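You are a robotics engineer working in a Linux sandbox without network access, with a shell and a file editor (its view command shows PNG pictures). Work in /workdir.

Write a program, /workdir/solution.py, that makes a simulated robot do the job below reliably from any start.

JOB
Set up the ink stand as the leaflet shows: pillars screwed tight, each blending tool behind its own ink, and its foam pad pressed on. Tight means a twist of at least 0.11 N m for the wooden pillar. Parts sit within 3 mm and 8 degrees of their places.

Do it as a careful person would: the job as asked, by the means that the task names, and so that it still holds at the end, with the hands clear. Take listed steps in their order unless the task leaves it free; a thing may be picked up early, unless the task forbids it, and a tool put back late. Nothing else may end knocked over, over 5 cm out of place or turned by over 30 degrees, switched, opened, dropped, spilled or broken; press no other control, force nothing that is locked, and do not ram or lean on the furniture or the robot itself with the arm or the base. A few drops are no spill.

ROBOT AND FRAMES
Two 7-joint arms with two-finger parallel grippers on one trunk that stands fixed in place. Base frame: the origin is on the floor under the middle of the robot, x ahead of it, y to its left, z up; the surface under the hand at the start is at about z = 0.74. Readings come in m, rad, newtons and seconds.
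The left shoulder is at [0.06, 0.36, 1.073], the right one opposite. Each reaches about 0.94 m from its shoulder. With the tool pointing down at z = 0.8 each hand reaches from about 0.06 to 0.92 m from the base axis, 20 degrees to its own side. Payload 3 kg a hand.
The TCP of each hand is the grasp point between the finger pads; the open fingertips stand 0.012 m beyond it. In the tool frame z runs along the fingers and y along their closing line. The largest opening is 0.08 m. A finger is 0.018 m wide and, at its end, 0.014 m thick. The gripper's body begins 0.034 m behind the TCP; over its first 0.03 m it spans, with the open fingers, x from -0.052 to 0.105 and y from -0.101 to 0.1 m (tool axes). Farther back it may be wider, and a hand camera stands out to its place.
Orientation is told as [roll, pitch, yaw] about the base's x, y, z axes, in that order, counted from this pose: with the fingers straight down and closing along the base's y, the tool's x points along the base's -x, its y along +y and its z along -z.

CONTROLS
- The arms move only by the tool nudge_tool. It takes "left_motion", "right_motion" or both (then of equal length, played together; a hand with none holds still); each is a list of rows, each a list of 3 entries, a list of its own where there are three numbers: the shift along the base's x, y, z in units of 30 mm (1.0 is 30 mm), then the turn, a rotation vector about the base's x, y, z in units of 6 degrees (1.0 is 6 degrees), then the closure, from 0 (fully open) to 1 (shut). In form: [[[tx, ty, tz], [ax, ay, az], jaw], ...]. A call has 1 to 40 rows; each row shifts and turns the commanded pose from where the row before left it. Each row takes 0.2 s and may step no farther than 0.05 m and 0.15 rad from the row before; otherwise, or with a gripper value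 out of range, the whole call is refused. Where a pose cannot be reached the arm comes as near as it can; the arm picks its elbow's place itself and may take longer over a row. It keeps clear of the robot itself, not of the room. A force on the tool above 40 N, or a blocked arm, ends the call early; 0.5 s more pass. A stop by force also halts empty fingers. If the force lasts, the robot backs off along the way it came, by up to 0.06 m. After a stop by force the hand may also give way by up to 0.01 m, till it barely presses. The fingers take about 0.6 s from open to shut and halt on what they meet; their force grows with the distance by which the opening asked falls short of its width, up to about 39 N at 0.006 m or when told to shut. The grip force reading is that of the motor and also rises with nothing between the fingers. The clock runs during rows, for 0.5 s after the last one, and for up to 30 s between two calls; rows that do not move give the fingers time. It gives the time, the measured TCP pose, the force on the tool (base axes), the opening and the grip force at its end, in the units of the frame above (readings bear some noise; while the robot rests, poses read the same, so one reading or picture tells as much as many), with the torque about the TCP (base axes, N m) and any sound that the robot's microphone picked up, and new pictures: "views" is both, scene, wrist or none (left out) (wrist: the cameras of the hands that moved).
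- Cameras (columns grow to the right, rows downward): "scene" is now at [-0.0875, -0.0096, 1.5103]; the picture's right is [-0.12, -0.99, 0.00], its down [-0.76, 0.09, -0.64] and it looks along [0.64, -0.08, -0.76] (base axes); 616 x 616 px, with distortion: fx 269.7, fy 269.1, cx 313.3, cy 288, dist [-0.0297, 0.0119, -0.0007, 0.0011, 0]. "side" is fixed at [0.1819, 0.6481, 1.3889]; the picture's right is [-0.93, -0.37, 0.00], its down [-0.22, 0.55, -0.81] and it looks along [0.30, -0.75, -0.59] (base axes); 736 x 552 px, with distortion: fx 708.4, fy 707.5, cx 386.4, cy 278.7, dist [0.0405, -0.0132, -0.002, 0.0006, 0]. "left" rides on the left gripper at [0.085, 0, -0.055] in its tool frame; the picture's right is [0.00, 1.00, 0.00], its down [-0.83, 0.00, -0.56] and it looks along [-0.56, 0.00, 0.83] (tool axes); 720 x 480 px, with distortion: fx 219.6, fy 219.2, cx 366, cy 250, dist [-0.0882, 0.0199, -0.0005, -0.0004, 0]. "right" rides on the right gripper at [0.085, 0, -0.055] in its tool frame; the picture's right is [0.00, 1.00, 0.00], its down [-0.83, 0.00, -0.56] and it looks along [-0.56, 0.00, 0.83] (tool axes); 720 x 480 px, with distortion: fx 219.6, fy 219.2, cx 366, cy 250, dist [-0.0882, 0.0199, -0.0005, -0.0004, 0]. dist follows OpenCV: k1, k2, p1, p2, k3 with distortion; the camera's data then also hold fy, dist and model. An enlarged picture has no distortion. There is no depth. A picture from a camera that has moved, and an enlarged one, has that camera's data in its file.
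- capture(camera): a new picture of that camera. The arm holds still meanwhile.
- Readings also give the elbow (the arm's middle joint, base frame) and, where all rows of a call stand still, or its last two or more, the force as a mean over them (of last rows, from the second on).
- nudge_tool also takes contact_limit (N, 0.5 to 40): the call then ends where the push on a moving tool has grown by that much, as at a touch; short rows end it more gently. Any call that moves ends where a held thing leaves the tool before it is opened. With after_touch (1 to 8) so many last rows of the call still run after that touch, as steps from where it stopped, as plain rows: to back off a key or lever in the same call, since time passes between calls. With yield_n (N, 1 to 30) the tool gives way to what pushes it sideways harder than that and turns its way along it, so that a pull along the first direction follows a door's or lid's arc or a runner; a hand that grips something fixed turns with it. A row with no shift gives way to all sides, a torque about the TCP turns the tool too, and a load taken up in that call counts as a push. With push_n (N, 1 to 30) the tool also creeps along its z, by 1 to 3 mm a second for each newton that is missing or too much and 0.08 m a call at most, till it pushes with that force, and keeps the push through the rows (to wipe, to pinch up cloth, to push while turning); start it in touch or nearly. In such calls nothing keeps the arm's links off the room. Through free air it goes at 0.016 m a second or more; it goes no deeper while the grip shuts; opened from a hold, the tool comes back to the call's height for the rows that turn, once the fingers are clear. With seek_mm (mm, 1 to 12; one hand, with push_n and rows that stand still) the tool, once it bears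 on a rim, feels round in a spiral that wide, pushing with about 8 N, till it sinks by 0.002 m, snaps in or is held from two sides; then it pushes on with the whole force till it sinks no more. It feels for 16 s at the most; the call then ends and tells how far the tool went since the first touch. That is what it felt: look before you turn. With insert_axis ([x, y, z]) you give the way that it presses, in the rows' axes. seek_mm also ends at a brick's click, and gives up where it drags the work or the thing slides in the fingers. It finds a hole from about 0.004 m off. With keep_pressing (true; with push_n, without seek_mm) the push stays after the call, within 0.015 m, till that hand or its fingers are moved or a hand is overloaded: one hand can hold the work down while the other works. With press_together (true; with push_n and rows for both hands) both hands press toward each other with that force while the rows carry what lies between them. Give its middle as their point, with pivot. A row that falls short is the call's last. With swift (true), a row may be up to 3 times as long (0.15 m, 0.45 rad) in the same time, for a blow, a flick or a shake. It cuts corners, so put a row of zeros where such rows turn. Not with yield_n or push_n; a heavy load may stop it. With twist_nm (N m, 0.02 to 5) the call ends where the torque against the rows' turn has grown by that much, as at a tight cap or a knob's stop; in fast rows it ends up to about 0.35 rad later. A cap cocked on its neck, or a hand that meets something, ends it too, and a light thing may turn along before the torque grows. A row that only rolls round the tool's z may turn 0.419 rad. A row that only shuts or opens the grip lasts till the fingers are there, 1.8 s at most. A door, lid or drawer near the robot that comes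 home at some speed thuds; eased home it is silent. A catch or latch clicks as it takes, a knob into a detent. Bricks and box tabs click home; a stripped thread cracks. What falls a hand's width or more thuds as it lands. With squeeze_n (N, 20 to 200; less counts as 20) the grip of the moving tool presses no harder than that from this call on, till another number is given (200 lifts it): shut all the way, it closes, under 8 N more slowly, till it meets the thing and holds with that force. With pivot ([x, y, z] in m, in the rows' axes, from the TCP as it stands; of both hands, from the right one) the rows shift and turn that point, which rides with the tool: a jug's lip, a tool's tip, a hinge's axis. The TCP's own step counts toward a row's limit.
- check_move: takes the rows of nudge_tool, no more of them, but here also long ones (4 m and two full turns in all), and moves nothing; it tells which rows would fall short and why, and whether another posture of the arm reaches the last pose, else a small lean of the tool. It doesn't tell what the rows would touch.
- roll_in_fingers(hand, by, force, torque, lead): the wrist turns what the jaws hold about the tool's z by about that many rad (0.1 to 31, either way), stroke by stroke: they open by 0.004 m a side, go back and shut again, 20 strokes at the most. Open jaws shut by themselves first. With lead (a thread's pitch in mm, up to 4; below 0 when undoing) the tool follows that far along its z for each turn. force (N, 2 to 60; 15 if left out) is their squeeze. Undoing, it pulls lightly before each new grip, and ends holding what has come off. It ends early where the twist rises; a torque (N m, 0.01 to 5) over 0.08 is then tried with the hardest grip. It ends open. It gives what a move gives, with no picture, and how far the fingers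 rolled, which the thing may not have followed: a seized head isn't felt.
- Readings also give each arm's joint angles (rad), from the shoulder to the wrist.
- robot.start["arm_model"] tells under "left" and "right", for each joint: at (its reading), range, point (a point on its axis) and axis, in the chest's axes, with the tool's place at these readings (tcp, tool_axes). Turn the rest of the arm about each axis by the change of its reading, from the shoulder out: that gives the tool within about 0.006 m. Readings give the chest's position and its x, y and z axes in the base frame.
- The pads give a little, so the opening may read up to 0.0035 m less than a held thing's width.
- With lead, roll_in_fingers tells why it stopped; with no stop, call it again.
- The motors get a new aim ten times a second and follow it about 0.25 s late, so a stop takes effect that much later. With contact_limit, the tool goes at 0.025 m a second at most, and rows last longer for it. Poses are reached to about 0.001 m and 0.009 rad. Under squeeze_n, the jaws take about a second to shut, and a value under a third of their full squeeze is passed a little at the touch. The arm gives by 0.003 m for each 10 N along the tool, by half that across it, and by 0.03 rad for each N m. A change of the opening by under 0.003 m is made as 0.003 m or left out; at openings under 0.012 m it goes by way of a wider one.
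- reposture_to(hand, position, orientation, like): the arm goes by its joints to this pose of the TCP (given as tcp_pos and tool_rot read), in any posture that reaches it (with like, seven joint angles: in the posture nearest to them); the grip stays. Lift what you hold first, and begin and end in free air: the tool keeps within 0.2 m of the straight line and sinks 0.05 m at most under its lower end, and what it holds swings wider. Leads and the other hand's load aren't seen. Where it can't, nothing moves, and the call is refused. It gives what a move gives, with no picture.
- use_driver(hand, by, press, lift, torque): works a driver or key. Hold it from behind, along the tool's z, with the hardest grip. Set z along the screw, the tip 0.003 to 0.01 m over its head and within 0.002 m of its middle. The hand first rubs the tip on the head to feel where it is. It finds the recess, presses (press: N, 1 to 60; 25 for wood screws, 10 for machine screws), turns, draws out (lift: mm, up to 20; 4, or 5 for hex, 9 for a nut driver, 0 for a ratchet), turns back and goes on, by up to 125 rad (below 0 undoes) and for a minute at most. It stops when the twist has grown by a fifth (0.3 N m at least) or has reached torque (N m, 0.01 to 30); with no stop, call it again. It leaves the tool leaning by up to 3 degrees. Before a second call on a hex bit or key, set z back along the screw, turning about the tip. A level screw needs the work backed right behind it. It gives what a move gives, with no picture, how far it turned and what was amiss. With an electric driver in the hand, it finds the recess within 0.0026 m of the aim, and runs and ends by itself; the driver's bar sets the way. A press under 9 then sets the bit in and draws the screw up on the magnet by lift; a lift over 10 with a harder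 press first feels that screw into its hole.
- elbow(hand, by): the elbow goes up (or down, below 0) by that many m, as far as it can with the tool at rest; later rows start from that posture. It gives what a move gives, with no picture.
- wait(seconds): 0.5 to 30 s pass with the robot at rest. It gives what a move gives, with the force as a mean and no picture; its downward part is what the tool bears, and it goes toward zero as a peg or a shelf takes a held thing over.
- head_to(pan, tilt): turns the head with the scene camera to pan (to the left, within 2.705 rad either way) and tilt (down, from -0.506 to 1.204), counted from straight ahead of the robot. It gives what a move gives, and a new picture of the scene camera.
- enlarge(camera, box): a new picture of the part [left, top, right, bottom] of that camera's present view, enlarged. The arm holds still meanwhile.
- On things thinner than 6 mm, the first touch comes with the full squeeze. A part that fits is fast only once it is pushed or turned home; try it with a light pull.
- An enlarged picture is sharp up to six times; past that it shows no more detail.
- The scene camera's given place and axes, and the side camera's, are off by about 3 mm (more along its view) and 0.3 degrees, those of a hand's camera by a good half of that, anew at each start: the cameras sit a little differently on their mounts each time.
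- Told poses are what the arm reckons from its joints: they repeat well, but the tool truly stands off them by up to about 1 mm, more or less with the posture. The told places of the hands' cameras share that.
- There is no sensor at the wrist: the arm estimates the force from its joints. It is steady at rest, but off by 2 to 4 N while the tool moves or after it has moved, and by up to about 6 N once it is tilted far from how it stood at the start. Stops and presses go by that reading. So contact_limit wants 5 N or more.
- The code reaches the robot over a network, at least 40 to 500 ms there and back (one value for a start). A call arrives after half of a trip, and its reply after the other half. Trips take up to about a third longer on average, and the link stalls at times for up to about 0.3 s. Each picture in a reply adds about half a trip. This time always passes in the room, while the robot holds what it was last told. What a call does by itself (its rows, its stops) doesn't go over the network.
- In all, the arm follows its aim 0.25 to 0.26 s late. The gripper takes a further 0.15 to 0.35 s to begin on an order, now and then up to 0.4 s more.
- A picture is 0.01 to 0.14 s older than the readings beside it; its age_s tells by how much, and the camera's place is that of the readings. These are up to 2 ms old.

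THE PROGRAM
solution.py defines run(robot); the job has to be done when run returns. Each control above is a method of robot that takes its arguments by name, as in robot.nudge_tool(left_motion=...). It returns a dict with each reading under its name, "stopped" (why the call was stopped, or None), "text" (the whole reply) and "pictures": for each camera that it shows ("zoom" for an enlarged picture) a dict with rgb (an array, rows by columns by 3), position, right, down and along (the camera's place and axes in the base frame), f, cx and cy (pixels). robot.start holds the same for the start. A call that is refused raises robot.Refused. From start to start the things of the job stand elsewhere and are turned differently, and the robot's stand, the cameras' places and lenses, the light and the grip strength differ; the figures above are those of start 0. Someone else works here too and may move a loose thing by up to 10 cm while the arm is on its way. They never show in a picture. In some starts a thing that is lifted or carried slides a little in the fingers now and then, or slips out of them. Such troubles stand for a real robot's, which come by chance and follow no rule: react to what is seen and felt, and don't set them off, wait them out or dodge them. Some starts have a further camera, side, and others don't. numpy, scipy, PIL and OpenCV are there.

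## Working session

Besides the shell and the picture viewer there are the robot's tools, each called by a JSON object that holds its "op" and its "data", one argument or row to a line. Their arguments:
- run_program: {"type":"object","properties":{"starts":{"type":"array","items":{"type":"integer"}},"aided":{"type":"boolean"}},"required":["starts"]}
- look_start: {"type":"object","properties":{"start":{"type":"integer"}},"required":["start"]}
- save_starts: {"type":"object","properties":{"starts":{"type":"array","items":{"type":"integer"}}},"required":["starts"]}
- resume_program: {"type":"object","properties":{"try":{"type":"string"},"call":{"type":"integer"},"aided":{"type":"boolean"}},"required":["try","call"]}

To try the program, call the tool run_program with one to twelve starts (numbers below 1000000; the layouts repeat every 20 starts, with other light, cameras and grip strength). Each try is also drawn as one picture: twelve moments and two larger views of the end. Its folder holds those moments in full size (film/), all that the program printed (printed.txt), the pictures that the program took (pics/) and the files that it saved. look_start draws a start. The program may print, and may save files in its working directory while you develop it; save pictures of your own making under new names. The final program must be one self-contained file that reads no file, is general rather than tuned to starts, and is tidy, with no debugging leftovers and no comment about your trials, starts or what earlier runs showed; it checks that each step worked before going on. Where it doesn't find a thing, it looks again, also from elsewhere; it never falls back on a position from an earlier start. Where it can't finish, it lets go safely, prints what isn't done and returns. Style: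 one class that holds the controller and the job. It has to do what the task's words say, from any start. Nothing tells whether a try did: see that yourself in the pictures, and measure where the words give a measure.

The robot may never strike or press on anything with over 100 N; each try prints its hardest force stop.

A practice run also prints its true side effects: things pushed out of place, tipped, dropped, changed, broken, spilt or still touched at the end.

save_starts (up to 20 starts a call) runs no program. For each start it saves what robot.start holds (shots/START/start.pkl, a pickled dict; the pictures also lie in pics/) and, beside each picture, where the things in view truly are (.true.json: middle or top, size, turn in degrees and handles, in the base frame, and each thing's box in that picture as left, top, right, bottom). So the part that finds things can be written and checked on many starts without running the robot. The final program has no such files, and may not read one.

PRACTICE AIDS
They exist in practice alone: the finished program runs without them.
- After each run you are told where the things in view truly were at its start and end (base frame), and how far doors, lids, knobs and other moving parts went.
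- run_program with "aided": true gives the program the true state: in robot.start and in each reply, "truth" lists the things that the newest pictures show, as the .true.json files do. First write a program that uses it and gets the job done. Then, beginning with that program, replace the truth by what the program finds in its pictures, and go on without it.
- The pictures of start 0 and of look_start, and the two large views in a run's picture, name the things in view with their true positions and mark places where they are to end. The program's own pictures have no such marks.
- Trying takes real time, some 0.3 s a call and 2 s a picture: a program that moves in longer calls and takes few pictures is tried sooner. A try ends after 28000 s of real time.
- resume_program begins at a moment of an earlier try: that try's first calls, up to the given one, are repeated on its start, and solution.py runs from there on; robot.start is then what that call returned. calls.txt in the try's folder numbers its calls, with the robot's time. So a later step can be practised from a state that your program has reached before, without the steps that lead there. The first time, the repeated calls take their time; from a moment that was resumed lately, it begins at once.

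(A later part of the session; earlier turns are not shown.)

```bash
cd /workdir; cat src/p6_dev.py; cat dev/brief.sh dev/tr.sh dev/ev.sh; for r in 040_start89 040_start75 040_start78; do echo == $r; grep -c . runs/$r/trace.txt; grep -i "setback\|Not done" runs/$r/trace.txt runs/$r/printed.txt | cut -c1-170; done
```

```text
# ---- DEV ONLY
import pickle, time, traceback
np.set_printoptions(precision=4, suppress=True, linewidth=200)
TRACE = open('trace.txt', 'w')
_print = print
def print(*a):
    _print(*a, file=TRACE, flush=True)
    if str(a[0]).startswith(('Not done', 'Traceback')) or 'END' in a[1:2]: _print(*a)
def mm(v): return np.round(np.asarray(v) * 1000, 1).tolist()
def dg(v): return np.round(np.degrees(v), 1).tolist()
def show(p): return f"{mm(p[:3,3])} tilt {dg(tilt_of(p))} yaw {dg(heading(p[:3,0]))}"
def showt(p): return f"{mm(p[:3,3])} rpy {dg(Rotation.from_matrix(p[:3,:3]@DOWN).as_euler('xyz'))}"
class Spy:
    def __init__(s, robot): s.r = robot; s.start = robot.start; s.Refused = robot.Refused; s.n = 0; s.truth = {}; s.t = 0
    def __getattr__(s, name):
        def f(**k):
            r = getattr(s.r, name)(**k); s.n += 1; s.t = r.get('time', s.t)
            for t in r.get('truth') or []: s.truth[t['name']] = t
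            if r.get('stopped'): print(f'  [{s.n}] {name} stopped:', r['stopped'][:170].split('; the comm')[0], *([r.get(h + x) for h in HANDS if h + '_motion' in k for x in ('_tcp_pos', '_joint angles', '_contact_force')] if 'as much as' not in r['stopped'] else []))
            if name == 'check_move' and 'every row' not in r['text']: print(f'  [{s.n}] check:', r['text'][:200].replace('\n', ' '))
            if name == 'roll_in_fingers': print(f'  [{s.n}] rolled', {a: b for a, b in r.items() if 'roll' in a or 'stroke' in a}, r[k['hand'] + '_tcp_pos'], r[k['hand'] + '_wrist_torque'])
            for a in r:
                if ('sound' in a or 'heard' in a) and r[a]: print(f'  [{s.n}] SOUND', r[a])
            if 'push_n' in k: h = 'left' if 'left_motion' in k else 'right'; print(f'  [{s.n}] pushed', r[h + '_tcp_pos'], r[h + '_contact_force'], r.get(h + '_mean force'))
            return r
        return f
class Dev(InkStand):
    def say(s, *a): print(f'[{s.robot.n} {s.robot.t:.0f}s cpu{time.process_time():.0f}]', *a)
    def err(s, thing):
        c = [(np.linalg.norm(d), d, n, t) for n, t in s.robot.truth.items() if thing.kind in n for d in [apply(thing.pose, [0, 0, -.026 * (thing.kind == 'tool')]) - t['centre']]]
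        if not c: return ''
        _, d, n, t = min(c, key=lambda x: x[0]); return f"| {n.split()[0]} err {mm(d)} t{t['tilt']}"
    def look(s, camera, points):
        v = super().look(camera, points); s.lastview = v
        s.log[s.robot.n] = dict(pose=v.pose, f=v.f, middle=v.middle, gains=s.gains[camera], screens=list(v.screens), camera=camera, tool=s.tool(camera) if camera in HANDS else None, fixtures=dict(s.fixtures), things=[dict(vars(t)) for t in s.things], truth=dict(s.robot.truth))
        return v
    def calibrate(s, hand):
        super().calibrate(hand); s.say('cal', hand, show(s.plates[hand]), mm(difference(s.mounts[hand], CAMERA_MOUNT)))
    def survey(s):
        super().survey(); s.say('survey', 'rack' in s.fixtures and mm((inverse(s.fixtures['plate']) @ s.fixtures['rack'])[:3, 3]))
        for t in s.things:
            if t.seat is None: print('    ', t.kind, round(t.merit, 2), t.hue and round(float(t.hue)), show(t.pose), s.err(t))
    def plan(s, thing):
        p = super().plan(thing)
        s.say('plan', thing.kind, s.seat_for(thing), p and f'{p.hand} cost {p.cost:.1f} final {p.final} open {p.opening:.3f} pick {showt(p.pick)} place {showt(p.place)}'); return p
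    def inspect(s, hand, thing, *a):
        try: super().inspect(hand, thing, *a)
        finally: s.say('inspect', thing.kind, round(LAST[0].merit, 2), thing.hue and round(float(thing.hue)), show(thing.pose), s.err(thing))
    def inspect_held(s, hand, *a):
        before = s.held.in_hand; MERITS.clear()
        try: return super().inspect_held(hand, *a)
        finally: d = difference(s.held.in_hand, before); s.say('held', s.held.kind, np.round([MERITS[0], max(MERITS)], 2) if MERITS else None, 'open', s.opening(hand), 'change', mm(d[:3]), dg(d[3:]), s.err(s.held))
    def measure_seat(s, hand, seat):
        g = super().measure_seat(hand, seat); s.say('seat shift', mm(difference(g, s.seat_pose(s.held.kind, seat, hand))), 'q', round(QS[0], 2)); return g
    def settle(s, hand, goal, *a):
        n = s.robot.n; super().settle(hand, goal, *a); s.say('settled', s.robot.n - n, mm(difference(s.tool(hand), goal)))
    def release(s, hand):
        s.say('release at', show(s.tool(hand) @ s.held.in_hand), s.readings[hand + '_contact_force'], s.readings[hand + '_joint angles']); super().release(hand)
    def in_place(s, hand, thing, goal, slack):
        ok = super().in_place(hand, thing, goal, slack); s.say('IN PLACE' if ok else 'NOT IN PLACE', thing.kind, mm(thing.pose[:3, 3] - goal[:3, 3]), dg(tilt_of(thing.pose))); return ok
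    def resume(s, thing, seat): s.say('RESUME', thing.kind, seat); super().resume(thing, seat)
    def touch_pose(s, hand, thing, point, slide, *yaws):
        p = super().touch_pose(hand, thing, point, slide, *yaws)
        if np.linalg.norm(slide) > .003 * (thing.kind == 'pad') and p is not None: s.say('Note', 'PUSH' if yaws else 'DRAG', hand, thing.kind, mm(apply(inverse(s.plates[hand]), thing.pose[:3, 3])), dg(tilt_of(thing.pose)), 'by', mm(slide))
        return p
    def review(s):
        s.say('REVIEW'); SEEN.clear()
        try: super().review()
        finally: s.say('reviewed', [(round(r.merit, 2), round(1000 * apart(r.pose, g), 1)) for g, r in SEEN])
    def advance(s, kind):
        s.states[s.robot.n] = pickle.dumps({k: v for k, v in vars(s).items() if k not in ('robot', 'log', 'states', 'lastview', 'readings', 'lenses')} | dict(readings={k: v for k, v in s.readings.items() if k != 'pictures'}, lenses={c: dict(l, rgb=np.empty(l['rgb'].shape[:2] + (0,))) for c, l in s.lenses.items()}))
        s.say('ADVANCE', kind)
        if kind == STOP_AT: raise KeyError('stop')
        super().advance(kind)
LAST, MERITS, QS, SEEN = [None], [], [0], []
_sighting, _judged, _fit = sighting, judged, fit
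def sighting(*a, **k): LAST[0] = _sighting(*a, **k); SEEN.append((a[1], LAST[0])); return LAST[0]
def fit(*a, **k): r = _fit(*a, **k); QS[0] = r[1]; MERITS.append(r[1]); return r
PULL = False
def report(d):
    spy = d.robot; spy.capture(camera='scene'); T = spy.truth
    P = np.array([t for t in spy.r.start['truth'] if 'rail' in t['name']][0]['centre']) + [-.13, 0, .004] if not STATE else d.plates['right'][:3, 3]
    errs = {}
    for n, t in T.items():
        kind = next((k for k in COUNT if k in n), None)
        if kind in (None, 'pillar'): continue
        seat = 0 if kind == 'rail' else d.order.index(n.split()[0])
        e = t['centre'] - (P + (inverse(d.plates['right']) @ d.seat_pose(kind, seat, 'right'))[:3, 3] - UP * .026 * (kind == 'tool'))
        errs.setdefault(kind, []).append(round(float(np.linalg.norm(e)) * 1000, 1) + 100 * (t['tilt'] > 4))
    d.say('END', 'true errors', errs)
    if PULL: gentle_pull(d)
def gentle_pull(d):
    out = []; spy = d.robot; T = spy.truth; hand = 'left'
    for thing in d.seated('pad'):
        name = d.order[thing.seat]; get = lambda: np.array([[T[name + k]['yaw'], 1000 * T[name + k]['centre'][2]] for k in (' foam pad', ' blending tool')])
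        d.jaws[hand] = 1 - .04 / .08
        for k in range(2):
            _, place = d.placing(hand, thing, grips('pad')[0][1], [thing.pose], False, d.tool(hand)); place = shift(z=.0015) @ place
            if not k: d.travel(hand, raised(place, .03)); d.inspect(hand, thing)
        a = get(); d.move(hand, place, contact_limit=10); d.settle(hand, place)
        d.set_opening(hand, .026); d.move(hand, stepped(place, np.r_[0, 0, .005, 0, 0, .26])); spy.capture(camera=hand)
        b = (get() - a).round().astype(int); out.append(f'{name} turn {b[:,0]} lift {b[:,1]}')
        d.move(hand, shift(z=.0005) @ place); d.set_opening(hand, .04); d.withdraw(hand)
    d.use(None); d.say('END', '; '.join(out))
def run(robot):
    spy = Spy(robot)
    if STATE: spy.start = dict(robot.start, pictures={})
    d = Dev(spy); d.log, d.states = {}, {}
    if STATE:
        import base64, zlib
        vars(d).update(pickle.loads(zlib.decompress(base64.b64decode(STATE)))); spy.n = STATE_N
    try: d.run()
    except Exception as e: print(str(e) if str(e) == "'stop'" else traceback.format_exc()[-900:])
    d.say('END', d.unfinished())
    try:
        if spy.truth: report(d)
    except Exception: print(traceback.format_exc()[-500:])
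    pickle.dump((d.log, d.states), open('log.pkl', 'wb'))
#!/bin/bash
# brief.sh RUNPREFIX [max lines] : the notable lines of each trace
for d in /workdir/runs/$1*; do echo "== $(basename $d)"; grep -E "Setback|NOT IN|RESUME|reviewed|SOUND|Error|stopped|check:|None|Note" $d/trace.txt | grep -v "changed by as much\|torque asked\|^     \|inspect \(pillar\|rail\)" | sed 's/; the commanded.*//; s/ cpu[0-9]*//' | cut -c1-150 | head -${2:-12}; done
#!/bin/bash
# tr.sh RUN from to [width] : trace lines of these calls
awk -v a=$2 -v b=$3 '{ if (match($0,/^ *\[[0-9]+/)) { s=substr($0,RSTART,RLENGTH); gsub(/[ \[]/,"",s); n=s+0 } if (n>=a && n<=b) print }' /workdir/runs/$1/trace.txt | grep -v "settled\|changed by as much" | sed 's/; the commanded.*//; s/ cpu[0-9]*//; s/, / /g' | cut -c1-${4:-170}
#!/bin/bash
# ev.sh RUNPREFIX [max lines]: events of the recovery
for d in /workdir/runs/$1*; do echo "== $(basename $d)"; awk '/ADVANCE/{k=$NF} /Note|Setback|NOT IN|RESUME|Error|passed its limit|blocked|None$|final False/{print} /^     /{if($1==k && ($NF!="t0"||k=="rail") && k!="pillar")print}' $d/trace.txt | grep -v "injected\|shoved clear\|plan pillar.*False\|^Setback.*left the tool" | sed 's/; the commanded.*//; s/ cpu[0-9]*//; s/, / /g; s/ [0-9]*s\]/]/; s/\([0-9]\)\.[0-9]\([] ]\)/\1\2/g; s/final False open [0-9.]*//; s/cost [0-9.]* //; s/Note //; s/rpy //g' | awk '{a=$2 $3 $4; if(!(a==p && $2=="plan")) print; p=a}' | cut -c1-115 | head -${2:-25}; done
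== 040_start89
304
runs/040_start89/trace.txt:Setback: stopped in row 5 (left hand): the held thing left the tool; the commanded pose is now the measured one
runs/040_start89/trace.txt:Setback: stopped (left hand): the held thing left the tool; the commanded pose is now the measured one
runs/040_start89/trace.txt:Setback: the tool had to be shoved clear
runs/040_start89/trace.txt:Setback: the tool is not where it was
runs/040_start89/trace.txt:Setback: the tool had to be shoved clear
runs/040_start89/trace.txt:Setback: no tool can be found and gripped
runs/040_start89/trace.txt:Setback: no tool can be found and gripped
runs/040_start89/trace.txt:Setback: the tool had to be shoved clear
runs/040_start89/trace.txt:Setback: the tool is not where it was
runs/040_start89/trace.txt:Setback: no tool can be found and gripped
runs/040_start89/trace.txt:Setback: the tool had to be shoved clear
runs/040_start89/trace.txt:Setback: the tool is not where it was
runs/040_start89/trace.txt:Not done: 1 of 5 tools are not in place.
runs/040_start89/trace.txt:Not done: 5 of 5 pads are not in place.
runs/040_start89/printed.txt:Not done: 1 of 5 tools are not in place.
runs/040_start89/printed.txt:Not done: 5 of 5 pads are not in place.
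== 040_start75
352
runs/040_start75/trace.txt:Setback: the pillar is not where it was
runs/040_start75/trace.txt:Setback: the rail had to be shoved clear
runs/040_start75/trace.txt:Setback: stopped in row 3 (right hand): the held thing left the tool; the commanded pose is now the measured one
runs/040_start75/trace.txt:Setback: the cube cannot be set down as it is held
== 040_start78
342
runs/040_start78/trace.txt:Setback: the pillar is not where it was
runs/040_start78/trace.txt:Setback: the cube cannot be set down as it is held
runs/040_start78/trace.txt:Setback: the cube cannot be set down as it is held
```

```bash
cd /workdir; grep -n "left the tool" runs/040_start89/trace.txt | cut -c1-200; awk '/ADVANCE tool/{f=1} f' runs/040_start89/trace.txt | grep -v "^     pad\|settled\|changed by as much" | sed 's/; the commanded.*//; s/ cpu[0-9]*//; s/, / /g' | cut -c1-200 | tail -110
```

```text
115:  [257] nudge_tool stopped: stopped in row 5 (left hand): the held thing left the tool [0.59, 0.3256, 0.8745] [0.049, 0.265, 0.016, 2.293, -0.002, 0.581, -0.721] [-1.3, -1.7, -0.5]
116:Setback: stopped in row 5 (left hand): the held thing left the tool; the commanded pose is now the measured one
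132:  [301] reposture_to stopped: stopped (left hand): the held thing left the tool
134:Setback: stopped (left hand): the held thing left the tool; the commanded pose is now the measured one
     tool 0.96 27 [589.6 274.8 819.2] tilt 0.4 yaw -0.0 | brown err [-0.6 -0.2 0.2] t0
     tool 0.95 41 [649.9 349.8 818.7] tilt 1.5 yaw 0.0 | yellow err [-0.8 -0.3 -0.3] t0
     tool 0.92 226 [649.6 249.6 819.3] tilt 1.7 yaw 0.0 | blue err [-1.1 -0.6 0.3] t0
     tool 0.88 121 [645.8 60.5 765.7] tilt 93.0 yaw 53.7 | green err [-1.6 -1.4 1.0] t92
[332 787s] ADVANCE tool
[332 787s] plan tool 3 left cost 3.6 final True open 0.042 pick [590.2 325.1 828.2] rpy [0.0 0.0 -60.0] place [554.7 -23.9 859.1] rpy [0.0 -0.0 -60.0]
[339 827s] inspect tool 0.98 9 [590.4 325.8 819.7] tilt 0.5 yaw 0.0 | red err [0.4 -0.5 0.7] t0
[339 827s] plan tool 3 left cost 2.6 final True open 0.042 pick [590.4 325.8 828.7] rpy [0.0 0.0 -60.0] place [554.7 -23.9 859.1] rpy [0.0 -0.0 -60.0]
[348 842s] held tool [0.95 0.97] open 0.0288 change [-0.0 0.4 0.2] [0.2 -0.3 -0.0] | red err [1.0 0.1 -0.3] t0
[348 842s] seat shift [0.2 -0.7 0.0 -0.0 0.0 0.3] q 0.88
[356 854s] release at [555.0 -24.3 850.5] tilt 0.2 yaw -0.0 [-1.0 -0.5 0.7] [0.656 0.52 0.005 1.916 -0.014 0.716 -0.382]
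[359 857s] inspect tool 0.98 3 [555.1 -24.0 849.9] tilt 0.4 yaw 0.0 | red err [0.1 -0.1 -0.1] t0
[359 857s] IN PLACE tool [-0.1 0.1 0.3] 0.4
[359 857s] ADVANCE tool
[359 857s] plan tool 0 left cost 2.7 final True open 0.042 pick [589.6 274.8 828.2] rpy [0.0 0.0 -60.0] place [555.0 108.1 859.1] rpy [0.0 -0.0 -60.0]
[363 865s] inspect tool 0.98 26 [590.0 275.5 819.6] tilt 1.2 yaw 0.0 | brown err [-0.3 0.9 0.6] t0
[363 865s] plan tool 0 left cost 2.7 final True open 0.042 pick [590.0 275.5 828.6] rpy [0.0 0.0 -60.0] place [555.0 108.1 859.1] rpy [0.0 -0.0 -60.0]
[371 879s] held tool [0.94 0.95] open 0.0288 change [-0.5 0.3 0.1] [-0.2 0.1 -0.0] | brown err [0.6 -0.2 -0.4] t0
[371 879s] seat shift [-0.1 -0.5 0.0 0.0 -0.0 -0.7] q 0.9
[374 885s] release at [554.6 107.6 849.7] tilt 0.1 yaw -0.1 [0.9 0.6 0.3] [0.447 0.353 0.024 2.206 -0.007 0.581 -0.578]
[377 888s] inspect tool 0.98 24 [554.6 108.2 850.0] tilt 1.2 yaw 0.0 | brown err [0.2 0.6 -0.0] t0
[377 888s] IN PLACE tool [-0.6 0.1 0.4] 1.2
[377 888s] ADVANCE tool
[377 888s] plan tool 4 left cost 2.9 final True open 0.042 pick [649.9 349.8 828.1] rpy [0.0 0.0 -60.0] place [554.6 -67.9 859.1] rpy [0.0 -0.0 -60.0]
[381 896s] inspect tool 0.98 42 [650.2 350.5 819.6] tilt 0.6 yaw 0.0 | yellow err [0.0 0.3 0.6] t0
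[381 896s] plan tool 4 left cost 2.8 final True open 0.042 pick [650.2 350.5 828.6] rpy [0.0 0.0 -60.0] place [554.6 -67.9 859.1] rpy [0.0 -0.0 -60.0]
[390 913s] held tool [0.95 0.97] open 0.0288 change [0.1 0.4 2.0] [0.1 -0.3 0.0] | yellow err [0.4 0.1 0.3] t0
[390 913s] seat shift [0.3 -1.0 0.0 -0.0 0.0 0.1] q 0.93
[393 919s] release at [555.5 -68.6 850.1] tilt 0.2 yaw 0.0 [0.1 -0.8 0.5] [0.703 0.588 0.012 1.792 -0.016 0.768 -0.321]
[396 922s] inspect tool 0.98 43 [555.5 -68.7 850.0] tilt 0.4 yaw -0.0 | yellow err [0.5 0.1 0.0] t0
[396 922s] IN PLACE tool [0.3 -0.3 0.4] 0.4
[396 922s] ADVANCE tool
[396 922s] plan tool 1 left cost 2.9 final True open 0.042 pick [649.6 249.6 828.3] rpy [0.0 0.0 -60.0] place [554.9 64.1 859.1] rpy [0.0 -0.0 -60.0]
[400 930s] inspect tool 0.98 228 [650.0 250.6 819.6] tilt 0.6 yaw 0.0 | blue err [-0.1 0.4 0.6] t0
[400 930s] plan tool 1 left cost 2.9 final True open 0.042 pick [650.0 250.6 828.6] rpy [0.0 0.0 -60.0] place [554.9 64.1 859.1] rpy [0.0 -0.0 -60.0]
[408 946s] held tool [0.96 0.97] open 0.0288 change [-0.1 0.4 0.0] [0.2 -0.3 0.0] | blue err [0.8 0.3 0.0] t0
[408 946s] seat shift [-0.2 -0.8 0.0 -0.0 0.0 0.5] q 0.93
[412 953s] release at [554.9 63.7 849.6] tilt 0.2 yaw 0.0 [-1.5 1.1 0.9] [0.543 0.403 -0.002 2.119 -0.01 0.625 -0.497]
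[415 956s] inspect tool 0.98 224 [555.1 63.8 849.8] tilt 0.3 yaw -0.0 | blue err [0.1 0.6 -0.2] t0
[415 956s] IN PLACE tool [0.1 -0.1 0.2] 0.3
[415 956s] ADVANCE tool
[415 956s] plan tool 2 None
[419 962s] inspect tool 0.91 122 [647.1 61.6 765.3] tilt 92.3 yaw 49.8 | green err [-0.0 0.1 0.3] t92
[419 962s] plan tool 2 None
[419 962s] Note DRAG left tool [121.9 41.2 -2.3] 92.3 by [30.9 -39.3 0.0]
  [425] pushed [0.6485 0.0624 0.7923] [-1.4 -0.9 7.3] [-1.75 -0.73 6.38]
  [426] pushed [0.6781 0.0198 0.783] [-0.4 -3.4 6.7] [-0.41 -3.31 6.16]
Setback: the tool had to be shoved clear
[458 1054s] survey [94.1 278.4 44.0]
     tool 0.63 89 [659.1 45.6 758.8] tilt 91.3 yaw -155.6 | green err [7.6 -24.9 -23.6] t180
[458 1054s] ADVANCE tool
[458 1054s] plan tool 2 None
[467 1098s] inspect tool 0.15 89 [659.1 45.6 758.8] tilt 91.3 yaw -155.6 | green err [7.6 -24.9 -23.6] t180
Setback: the tool is not where it was
[497 1139s] survey [94.1 278.2 44.0]
     tool 0.69 100 [659.5 45.2 757.4] tilt 163.6 yaw -179.2 | green err [-4.3 5.5 -0.7] t180
[497 1139s] ADVANCE tool
[497 1139s] plan tool 2 None
[506 1183s] inspect tool 0.49 100 [657.9 45.5 757.8] tilt 153.6 yaw 179.3 | green err [-13.1 3.4 -1.9] t180
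[506 1183s] plan tool 2 None
[506 1183s] Note DRAG left tool [132.7 25.1 -9.8] 153.6 by [18.6 -16.7 0.0]
  [512] pushed [0.6586 0.0452 0.8288] [0.5 -1.2 7.2] [0.29 -0.87 6.8]
  [513] pushed [0.6772 0.029 0.8308] [1.5 -2.3 7.4] [1.64 -2.3 7.27]
Setback: the tool had to be shoved clear
[545 1268s] survey [93.9 278.3 44.0]
[545 1268s] ADVANCE tool
Setback: no tool can be found and gripped
[573 1335s] survey [94.1 278.2 44.1]
[573 1335s] ADVANCE tool
Setback: no tool can be found and gripped
[603 1408s] survey [94.0 278.2 44.1]
     tool 0.69 97 [659.1 44.8 758.1] tilt 165.8 yaw 179.1 | green err [3.0 3.9 0.3] t180
[603 1408s] ADVANCE tool
[603 1408s] plan tool 2 None
[612 1453s] inspect tool 0.5 97 [660.1 46.6 757.6] tilt 165.3 yaw 179.0 | green err [4.3 5.7 -0.2] t180
[612 1453s] plan tool 2 None
[612 1453s] Note DRAG left tool [135.0 26.2 -10.0] 165.3 by [2.5 -24.9 0.0]
  [618] pushed [0.6612 0.0457 0.8293] [-1.6 -0.8 5.6] [-1.91 -0.55 6.49]
  [619] pushed [0.6625 0.0212 0.8312] [-1.1 -1.1 6.9] [-0.92 -1.01 6.88]
Setback: the tool had to be shoved clear
[651 1535s] survey [93.7 278.0 44.0]
     tool 0.59 95 [659.6 45.5 758.2] tilt 15.6 yaw -0.7 | green err [6.3 1.5 -49.9] t180
[651 1535s] ADVANCE tool
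[651 1535s] plan tool 2 right cost 6.5 final True open 0.042 pick [658.6 44.4 770.7] rpy [-7.7 1.6 167.2] place [556.0 18.9 859.9] rpy [-0.0 -12.0 135.0]
[655 1572s] inspect tool 0.16 95 [659.6 45.5 758.2] tilt 15.6 yaw -0.7 | green err [6.3 0.5 -49.9] t180
Setback: the tool is not where it was
[683 1613s] survey [94.1 278.3 44.0]
[683 1613s] ADVANCE tool
Setback: no tool can be found and gripped
[713 1686s] survey [93.9 278.1 44.0]
     tool 0.69 97 [659.5 45.3 758.3] tilt 165.4 yaw 179.5 | green err [2.8 4.0 0.5] t180
[713 1686s] ADVANCE tool
[713 1686s] plan tool 2 None
[722 1732s] inspect tool 0.49 92 [661.2 46.3 756.6] tilt 166.9 yaw 179.4 | green err [4.5 4.1 -1.1] t180
[722 1732s] plan tool 2 None
[722 1732s] Note DRAG left tool [136.0 25.9 -11.0] 166.9 by [24.5 -5.2 0.0]
  [728] pushed [0.6635 0.0452 0.829] [-1.7 -0.2 7.0] [-1.4 -0.14 6.5]
  [729] pushed [0.6852 0.0406 0.8311] [0.5 -1.4 7.0] [0.15 -1.45 7.3]
Setback: the tool had to be shoved clear
[761 1807s] survey [94.1 278.2 44.1]
     tool 0.65 74 [657.4 46.8 751.2] tilt 161.9 yaw -179.1 | green err [5.2 -2.4 -7.1] t180
[761 1807s] ADVANCE tool
[761 1807s] plan tool 2 None
[770 1851s] inspect tool 0.41 74 [657.4 46.8 751.2] tilt 161.9 yaw -179.1 | green err [5.2 -2.4 -7.1] t180
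Setback: the tool is not where it was
Not done: 1 of 5 tools are not in place.
Not done: 5 of 5 pads are not in place.
[776 1861s] END ['tool' 'pad']
[777 1861s] END true errors {'rail': [1.1] 'cube': [0.0 0.0 1.0 0.0 0.0] 'tool': [1.0 1.0 215.9 0.1 1.0] 'pad': [223.6 302.6 350.8 326.6 335.2]}
[777 1861s] END 
```

```bash
cd /workdir; bash dev/tr.sh 040_start89 245 333 200 | grep -v "^     pad"; ls runs/040_start89/pics | sed -n 1,400p | awk -F_ '$1>=415 && $1<=510' | tr '\n' ' '
```

```text
[253 662s] inspect tool 0.98 8 [590.1 325.5 819.5] tilt 0.5 yaw 0.0 | red err [0.1 0.3 0.5] t0
[253 662s] plan tool 3 left cost 2.6 final True open 0.042 pick [590.1 325.5 828.5] rpy [0.0 0.0 -45.0] place [554.7 -23.9 859.1] rpy [0.0 -0.0 -45.0]
  [257] nudge_tool stopped: stopped in row 5 (left hand): the held thing left the tool [0.59 0.3256 0.8745] [0.049 0.265 0.016 2.293 -0.002 0.581 -0.721] [-1.3 -1.7 -0.5]
Setback: stopped in row 5 (left hand): the held thing left the tool
[288 713s] survey [94.0 278.2 44.0]
     tool 0.98 74 [649.7 299.9 818.2] tilt 1.3 yaw -0.0 | green err [0.1 0.3 -0.8] t0
     tool 0.97 233 [649.8 249.9 819.0] tilt 0.6 yaw 0.0 | blue err [-0.5 -0.2 0.0] t0
     tool 0.96 26 [589.8 275.0 818.8] tilt 0.1 yaw 0.0 | brown err [-0.3 -0.0 -0.2] t0
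     tool 0.96 12 [590.3 325.4 818.7] tilt 0.7 yaw 0.0 | red err [0.0 -0.7 -0.3] t0
     tool 0.88 40 [649.9 349.9 817.6] tilt 1.7 yaw 0.0 | yellow err [0.0 0.7 -1.4] t0
[288 713s] ADVANCE tool
[288 713s] plan tool 2 left cost 3.8 final True open 0.042 pick [649.7 299.9 828.1] rpy [0.0 0.0 -45.0] place [554.8 20.1 859.1] rpy [0.0 -0.0 -45.0]
[295 732s] inspect tool 0.98 78 [650.0 301.0 819.7] tilt 1.1 yaw 0.0 | green err [-0.3 1.4 0.7] t0
[295 732s] plan tool 2 left cost 2.8 final True open 0.042 pick [650.0 301.0 828.7] rpy [0.0 0.0 -45.0] place [554.8 20.1 859.1] rpy [0.0 -0.0 -45.0]
  [301] reposture_to stopped: stopped (left hand): the held thing left the tool
  [301] SOUND thud
Setback: stopped (left hand): the held thing left the tool
[332 787s] survey [93.7 278.2 44.1]
     tool 0.97 10 [590.2 325.1 819.2] tilt 1.0 yaw 0.0 | red err [-0.3 -1.0 0.2] t0
     tool 0.96 27 [589.6 274.8 819.2] tilt 0.4 yaw -0.0 | brown err [-0.6 -0.2 0.2] t0
     tool 0.95 41 [649.9 349.8 818.7] tilt 1.5 yaw 0.0 | yellow err [-0.8 -0.3 -0.3] t0
     tool 0.92 226 [649.6 249.6 819.3] tilt 1.7 yaw 0.0 | blue err [-1.1 -0.6 0.3] t0
     tool 0.88 121 [645.8 60.5 765.7] tilt 93.0 yaw 53.7 | green err [-1.6 -1.4 1.0] t92
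[332 787s] ADVANCE tool
[332 787s] plan tool 3 left cost 3.6 final True open 0.042 pick [590.2 325.1 828.2] rpy [0.0 0.0 -60.0] place [554.7 -23.9 859.1] rpy [0.0 -0.0 -60.0]
417_zoom.json 417_zoom.png 421_zoom.json 421_zoom.png 431_zoom.json 431_zoom.png 437_zoom.json 437_zoom.png 441_zoom.json 441_zoom.png 449_zoom.json 449_zoom.png 456_zoom.json 456_zoom.png 461_zoom.json 461_zoom.png 476_zoom.json 476_zoom.png 480_zoom.json 480_zoom.png 484_zoom.json 484_zoom.png 493_zoom.json 493_zoom.png 497_zoom.json 497_zoom.png 501_zoom.json 501_zoom.png 
```

```bash
cd /workdir; cat src/p4b_hand.py
```

```text
# ---------------------------------------------------------------- the hand

DOWN = np.diag([-1.0, 1.0, -1.0])
CAMERA_MOUNT = frame(spin(y=-0.5966) @ spin(z=np.pi / 2), (0.085, 0, -0.055))
CAMERA_SOLIDS = [box(0.07, 0.106, -0.016, 0.016, -0.1, -0.047), box(0.02, 0.07, -0.016, 0.016, -0.11, -0.07)]
SIGHT_LINE = np.linspace(0.25, 1, 12)[:, None] * CAMERA_MOUNT[:3, 3]
WIDTH = {"pillar": 0.024, "rail": 0.04, "cube": 0.032, "tool": 0.03, "pad": 0.03}
PERIOD = {"rail": np.pi, "cube": np.pi / 2}

# Ways to hold each kind: cost, leans of the hand about its closing line in degrees, the pinched
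# point (x, z) of the thing, and how far that point lies beyond the TCP.
GRIPS = {
    "pillar": [(0, [0], (0, 0.021), 0.0035), (0, [68, 76], (0, 0.018), 0.0045),
               (1, [60, 84, -48, -55], (0, 0.018), 0.0055), (2, [70, 90, 110, -70, -90, -110], (0, 0), 0.0045),
               (3, [70, 90, 110, -70, -90, -110], (0, -0.02), 0.0045), (3, [90, -90, -110], (0, 0.022), 0.0045)],
    "rail": [(0, [0], (0, 0), 0.005), (0.5, [0], (0, 0), 0.0098)]
    + [(3 + 20 * abs(x), [0], (x, 0), 0.0098) for x in (0.066, -0.066, 0.13, -0.13)]
    + [(7, [25], (0.139, 0), 0.0105), (7, [-25], (-0.139, 0), 0.0105)],
    "cube": [(0, [-11, -17], (-0.003, 0.004), 0.007), (0, [-11, -17], (-0.003, 0.007), 0.009),
             (0.5, [-24], (-0.003, 0.005), 0.008), (1, [0, 12, 24], (0, 0.004), 0.007),
             (1, [45, 62, 75, 90, -50, -90, 115, -135, 155, -155, 180], (0, 0), 0.008)],
    "tool": [(0, [0], (0, 0.002), 0.007), (1, [12, -12], (0, 0.002), 0.008),
             (1, [58, 66, 82, 100, -42, -50, -82, -100], (0, 0), 0.004), (2, [180, 150, -140], (0, -0.03), 0.004)],
    "pad": [(0, [0], (0, 0.001), 0.008), (1, [10, -10], (0, 0.001), 0.0085),
            (1.5, [20], (-0.003, 0.001), 0.0098), (1.5, [-20], (0.003, 0.001), 0.0098),
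            (2, [32], (-0.004, 0.001), 0.0115), (2, [-32], (0.004, 0.001), 0.0115),
            (1, [62, 75, 90, -50, -90, 115], (0, 0), 0.006), (1, [180, 156, -156], (0, -0.001), 0.0115)],
}


def grips(kind):
    """Each way to hold a thing: its cost and the tool's pose in the thing's frame."""
    across = frame(spin(z=np.pi / 2 if kind == "rail" else 0))
    return [(cost + 0.1 * rank, across @ frame(spin(y=np.radians(lean)), (x, 0, z)) @ frame(DOWN, back * UP))
            for cost, leans, (x, z), back in GRIPS[kind] for rank, lean in enumerate(leans)]


def touches(point, yaws):
    """Tool poses, the more upright ones first, in which the shut fingertips rest on a point."""
    for lean in np.radians([0, -11, 11, -22, 22, -35, 35, 50]):
        yield [frame(spin(z=yaw) @ spin(y=lean) @ DOWN, point) @ shift(0.009 * np.sign(lean), 0, -0.012)
               for yaw in yaws]


def variants(kind, pose):
    """The poses in which a thing looks the same."""
    if kind not in PERIOD:
        azimuth = heading(pose[:3, 2]) if tilt_of(pose) > 0.1 else 0.0
        pose = frame(spin(*swing(UP, pose[:3, 2])) @ spin(z=azimuth), pose[:3, 3])
    return [pose @ frame(spin(z=angle)) for angle in np.arange(0, 6.28, PERIOD.get(kind, np.pi / 12))]


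def hand_solids(opening):
    solids = [box(-0.021, 0.021, -0.101, 0.101, -0.1, -0.033), box(-0.032, 0.032, -0.06, 0.06, -0.1, -0.065),
              box(-0.052, -0.028, -0.016, 0.016, -0.1, -0.039), cylinder(0.055, -0.27, -0.1)]
    for way in (-1, 1):
        for half, thickness, z0, z1 in ((0.009, 0.0145, -0.006, 0.012), (0.0105, 0.021, -0.015, -0.006),
                                        (0.0105, 0.0265, -0.033, -0.015)):
            solids.append(box(-half, half, way * opening / 2, way * (opening / 2 + thickness), z0, z1))
    return solids


@functools.lru_cache(maxsize=None)
def hand_skin(millimetres):
    return skin(hand_solids(millimetres / 1000) + CAMERA_SOLIDS)


def gauge(solids):
    """A function that gives the gaps between some points and those solids that are nearer than within."""
    poses = inverse(np.reshape([into for _, into, _ in solids], (-1, 4, 4)))
    extents = (np.abs(poses[:, :3, :3]) * np.reshape([half for _, _, half in solids], (-1, 1, 3))).sum(2)

    def gaps(points, within):
        low, high, found = poses[:, :3, 3] - extents - within, poses[:, :3, 3] + extents + within, [within]
        for k in np.flatnonzero(((high > points.min(0)) & (low < points.max(0))).all(1)):
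            near = points[points[:, 2] < high[k, 2]]
            near = near[((near > low[k]) & (near < high[k])).all(1)]
            if len(near):
                found.append(min(within, distance_to(solids[k:k + 1], near).min()))
        return np.array(found)

    return gaps


def raised(tool, height):
    """The tool drawn upward, square to its closing line."""
    return shift(*(height * unit(UP - tool[2, 1] * tool[:3, 1]))) @ tool


def alike(tool, other):
    return np.abs(difference(tool, other) * [8, 8, 1, 1, 1, 1]).max() < 0.2


def rows_between(start, goal, jaw, stride):
    """The rows of nudge_tool that lead straight from one pose to another."""
    step = difference(goal, start)
    count = int(max(np.linalg.norm(step[:3]) / stride, np.linalg.norm(step[3:]) / 0.145)) + 1
    return [[(step[:3] / count / 0.03).tolist(), (step[3:] / count / np.radians(6)).tolist(), jaw]] * count


def still_rows(count, jaw):
    return [[[0.0, 0.0, 0.0], [0.0, 0.0, 0.0], jaw]] * count


# ---------------------------------------------------------------- the arm

EASY_POSTURE = np.array([0, -0.3, 0, 2.4, 0, 1.0, 0])
ELBOW_UP = np.array([0, 0, 2e-5, 0, 1e-5, 0, 0])
COMFORT = np.array([0.4, 0.4, 0.4, 0.2, 1.2, 0.4, 1.5])
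LEVERS = np.array([1, 1, 1, 0.3, 0.3, 0.3])
WRIST_ROOM, HAND_ROOM, LONGEST_SWEEP = 0.075, 0.025, 0.55


def arm_of(start, hand):
    """An arm's model in the base frame, with each joint as a screw."""
    model, chest = start["arm_model"][hand], frame(np.transpose(start["chest axes"]), start["chest position"])
    axes, points, screws = model["axis"] @ chest[:3, :3].T, apply(chest, model["point"]), np.zeros((7, 1, 4, 4))
    screws[:, 0, :3, :3], screws[:, 0, :3, 3] = np.cross(np.eye(3), axes[:, None]), np.cross(points, axes)
    return SimpleNamespace(axes=axes, points=points, screws=screws, at=model["at"], limits=np.transpose(model["range"]),
                           tool=chest @ frame(np.transpose(model["tool_axes"]), model["tcp"]))


def forward(arm, postures):
    """For each posture: the tool's pose, three points inside the bulges of the wrist, and the Jacobian."""
    turns = (postures - arm.at).T[..., None, None]
    moves = np.eye(4) + np.sin(turns) * arm.screws + (1 - np.cos(turns)) * (arm.screws @ arm.screws)
    links = np.stack(list(itertools.accumulate(moves, np.matmul)), 1)
    axes, points = (np.einsum("njab,jb->nja", links[..., :3, :3], local) for local in (arm.axes, arm.points))
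    tools, points = links[:, -1] @ arm.tool, points + links[..., :3, 3]
    wrists = [points[:, 5] + 0.085 * axes[:, 5], points[:, 5] - 0.085 * axes[:, 5], tools[:, :3] @ [0, 0, -0.23, 1]]
    jacobians = np.concatenate([np.cross(axes, tools[:, None, :3, 3] - points), axes], 2) * LEVERS
    return tools, np.stack(wrists, 1), jacobians


def follow(arm, postures, tools, rounds=4, pull=np.zeros(7)):
    """Where the postures lead as the tool goes to new poses, and how awkward that is; infinitely if out of reach."""
    for _ in range(rounds):
        reached, _, jacobians = forward(arm, postures)
        turns = Rotation.from_matrix(tools[:, :3, :3] @ reached[:, :3, :3].swapaxes(1, 2)).as_rotvec()
        errors = np.c_[tools[:, :3, 3] - reached[:, :3, 3], turns] * LEVERS
        damping = np.diag(pull) + (1e-5 + 0.1 * (errors ** 2).sum(1))[:, None, None] * np.eye(7)
        slopes = jacobians @ errors[..., None] - (pull * postures)[..., None]
        steps = np.linalg.solve(jacobians @ jacobians.swapaxes(1, 2) + damping, slopes)[..., 0]
        postures = postures + steps / np.maximum(1, 2 * np.abs(steps).max(1, keepdims=True))
    margins = np.minimum(postures - arm.limits[0], arm.limits[1] - postures)
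    agility = np.linalg.svd(jacobians, compute_uv=False)[:, -1]
    strain = 2 * (np.maximum(1 - margins / COMFORT, 0) ** 2).sum(1) + (0.03 / agility) ** 2
    strain[((margins / COMFORT).min(1) < 0.12) | (np.abs(errors).max(1) > 0.001)] = np.inf
    return postures, strain


def easy_postures(arm, tools):
    """Joint angles for each of the tool poses, with the elbow up and the forearm little rolled."""
    offsets = tools[:, :2] @ [0, 0, -0.2, 1] - arm.points[0, :2]
    azimuths = np.arctan2(offsets[:, 1], offsets[:, 0])
    yaws = np.arctan2(-tools[:, 1, 0] - tools[:, 0, 1], tools[:, 1, 1] - tools[:, 0, 0])
    postures, middle = np.tile(EASY_POSTURE, (len(tools), 1)), arm.limits[:, 6].mean()
    postures[:, 0] = arm.axes[0, 2] * azimuths
    postures[:, 6] = middle + wrap(arm.axes[0, 2] * (azimuths - yaws) - middle)
    return follow(arm, postures, tools, 12, ELBOW_UP)[0]


def lifted(tools, level):
    """The poses, with those that are lower raised to that level."""
    tools = np.array(tools)
    tools[:, 2, 3] = np.maximum(tools[:, 2, 3], level)
    return tools


def strains(arm, tools, gaps):
    """How awkward each pose and the way down to it are for the arm; infinitely where the wrist has no room."""
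    postures, worst = easy_postures(arm, tools), np.zeros(len(tools))
    worst[[gaps(wrist, WRIST_ROOM).min() < WRIST_ROOM for wrist in forward(arm, postures)[1]]] = np.inf
    for level in TABLE_Z + np.array([0, 0.07, 0.12, 0.17, 0.22]):
        lower, (postures, strain) = postures, follow(arm, postures, lifted(tools, level))
        worst = np.maximum(worst, strain + 10 * np.abs(postures - lower).max(1) ** 2)
    return worst


def next_sweep(arm, posture, ends, floor, longest, points, gaps):
    """A move by the joints from above one tool pose towards another, as low as leaves the points on the hand room."""
    postures = np.r_[[posture], easy_postures(arm, ends[1:])]
    for level in max(floor, ends[:, 2, 3].min()) + np.arange(0, 0.3, 0.025):
        tops = lifted(ends, level)
        postures, strain = follow(arm, postures, tops)
        count = int(max(apart(*tops) / 0.025, np.abs(postures[1] - postures[0]).max() / 0.08)) + 2
        way = np.linspace(*postures, count + 1)
        tools, wrists, _ = forward(arm, way)
        if strain[1] < np.inf and gaps(np.concatenate(wrists), WRIST_ROOM).min() >= WRIST_ROOM \
                and all(gaps(apply(tool, points), HAND_ROOM).min() >= HAND_ROOM for tool in tools):
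            length = np.linalg.norm(np.diff(tools[:, :3, 2:], axis=0) * [0.5, 1], axis=(1, 2)).sum()
            stop = max(1, count // int(1 + length / longest))
            return SimpleNamespace(level=level, start=tops[0], end=tools[stop], posture=way[stop])
    return None
```

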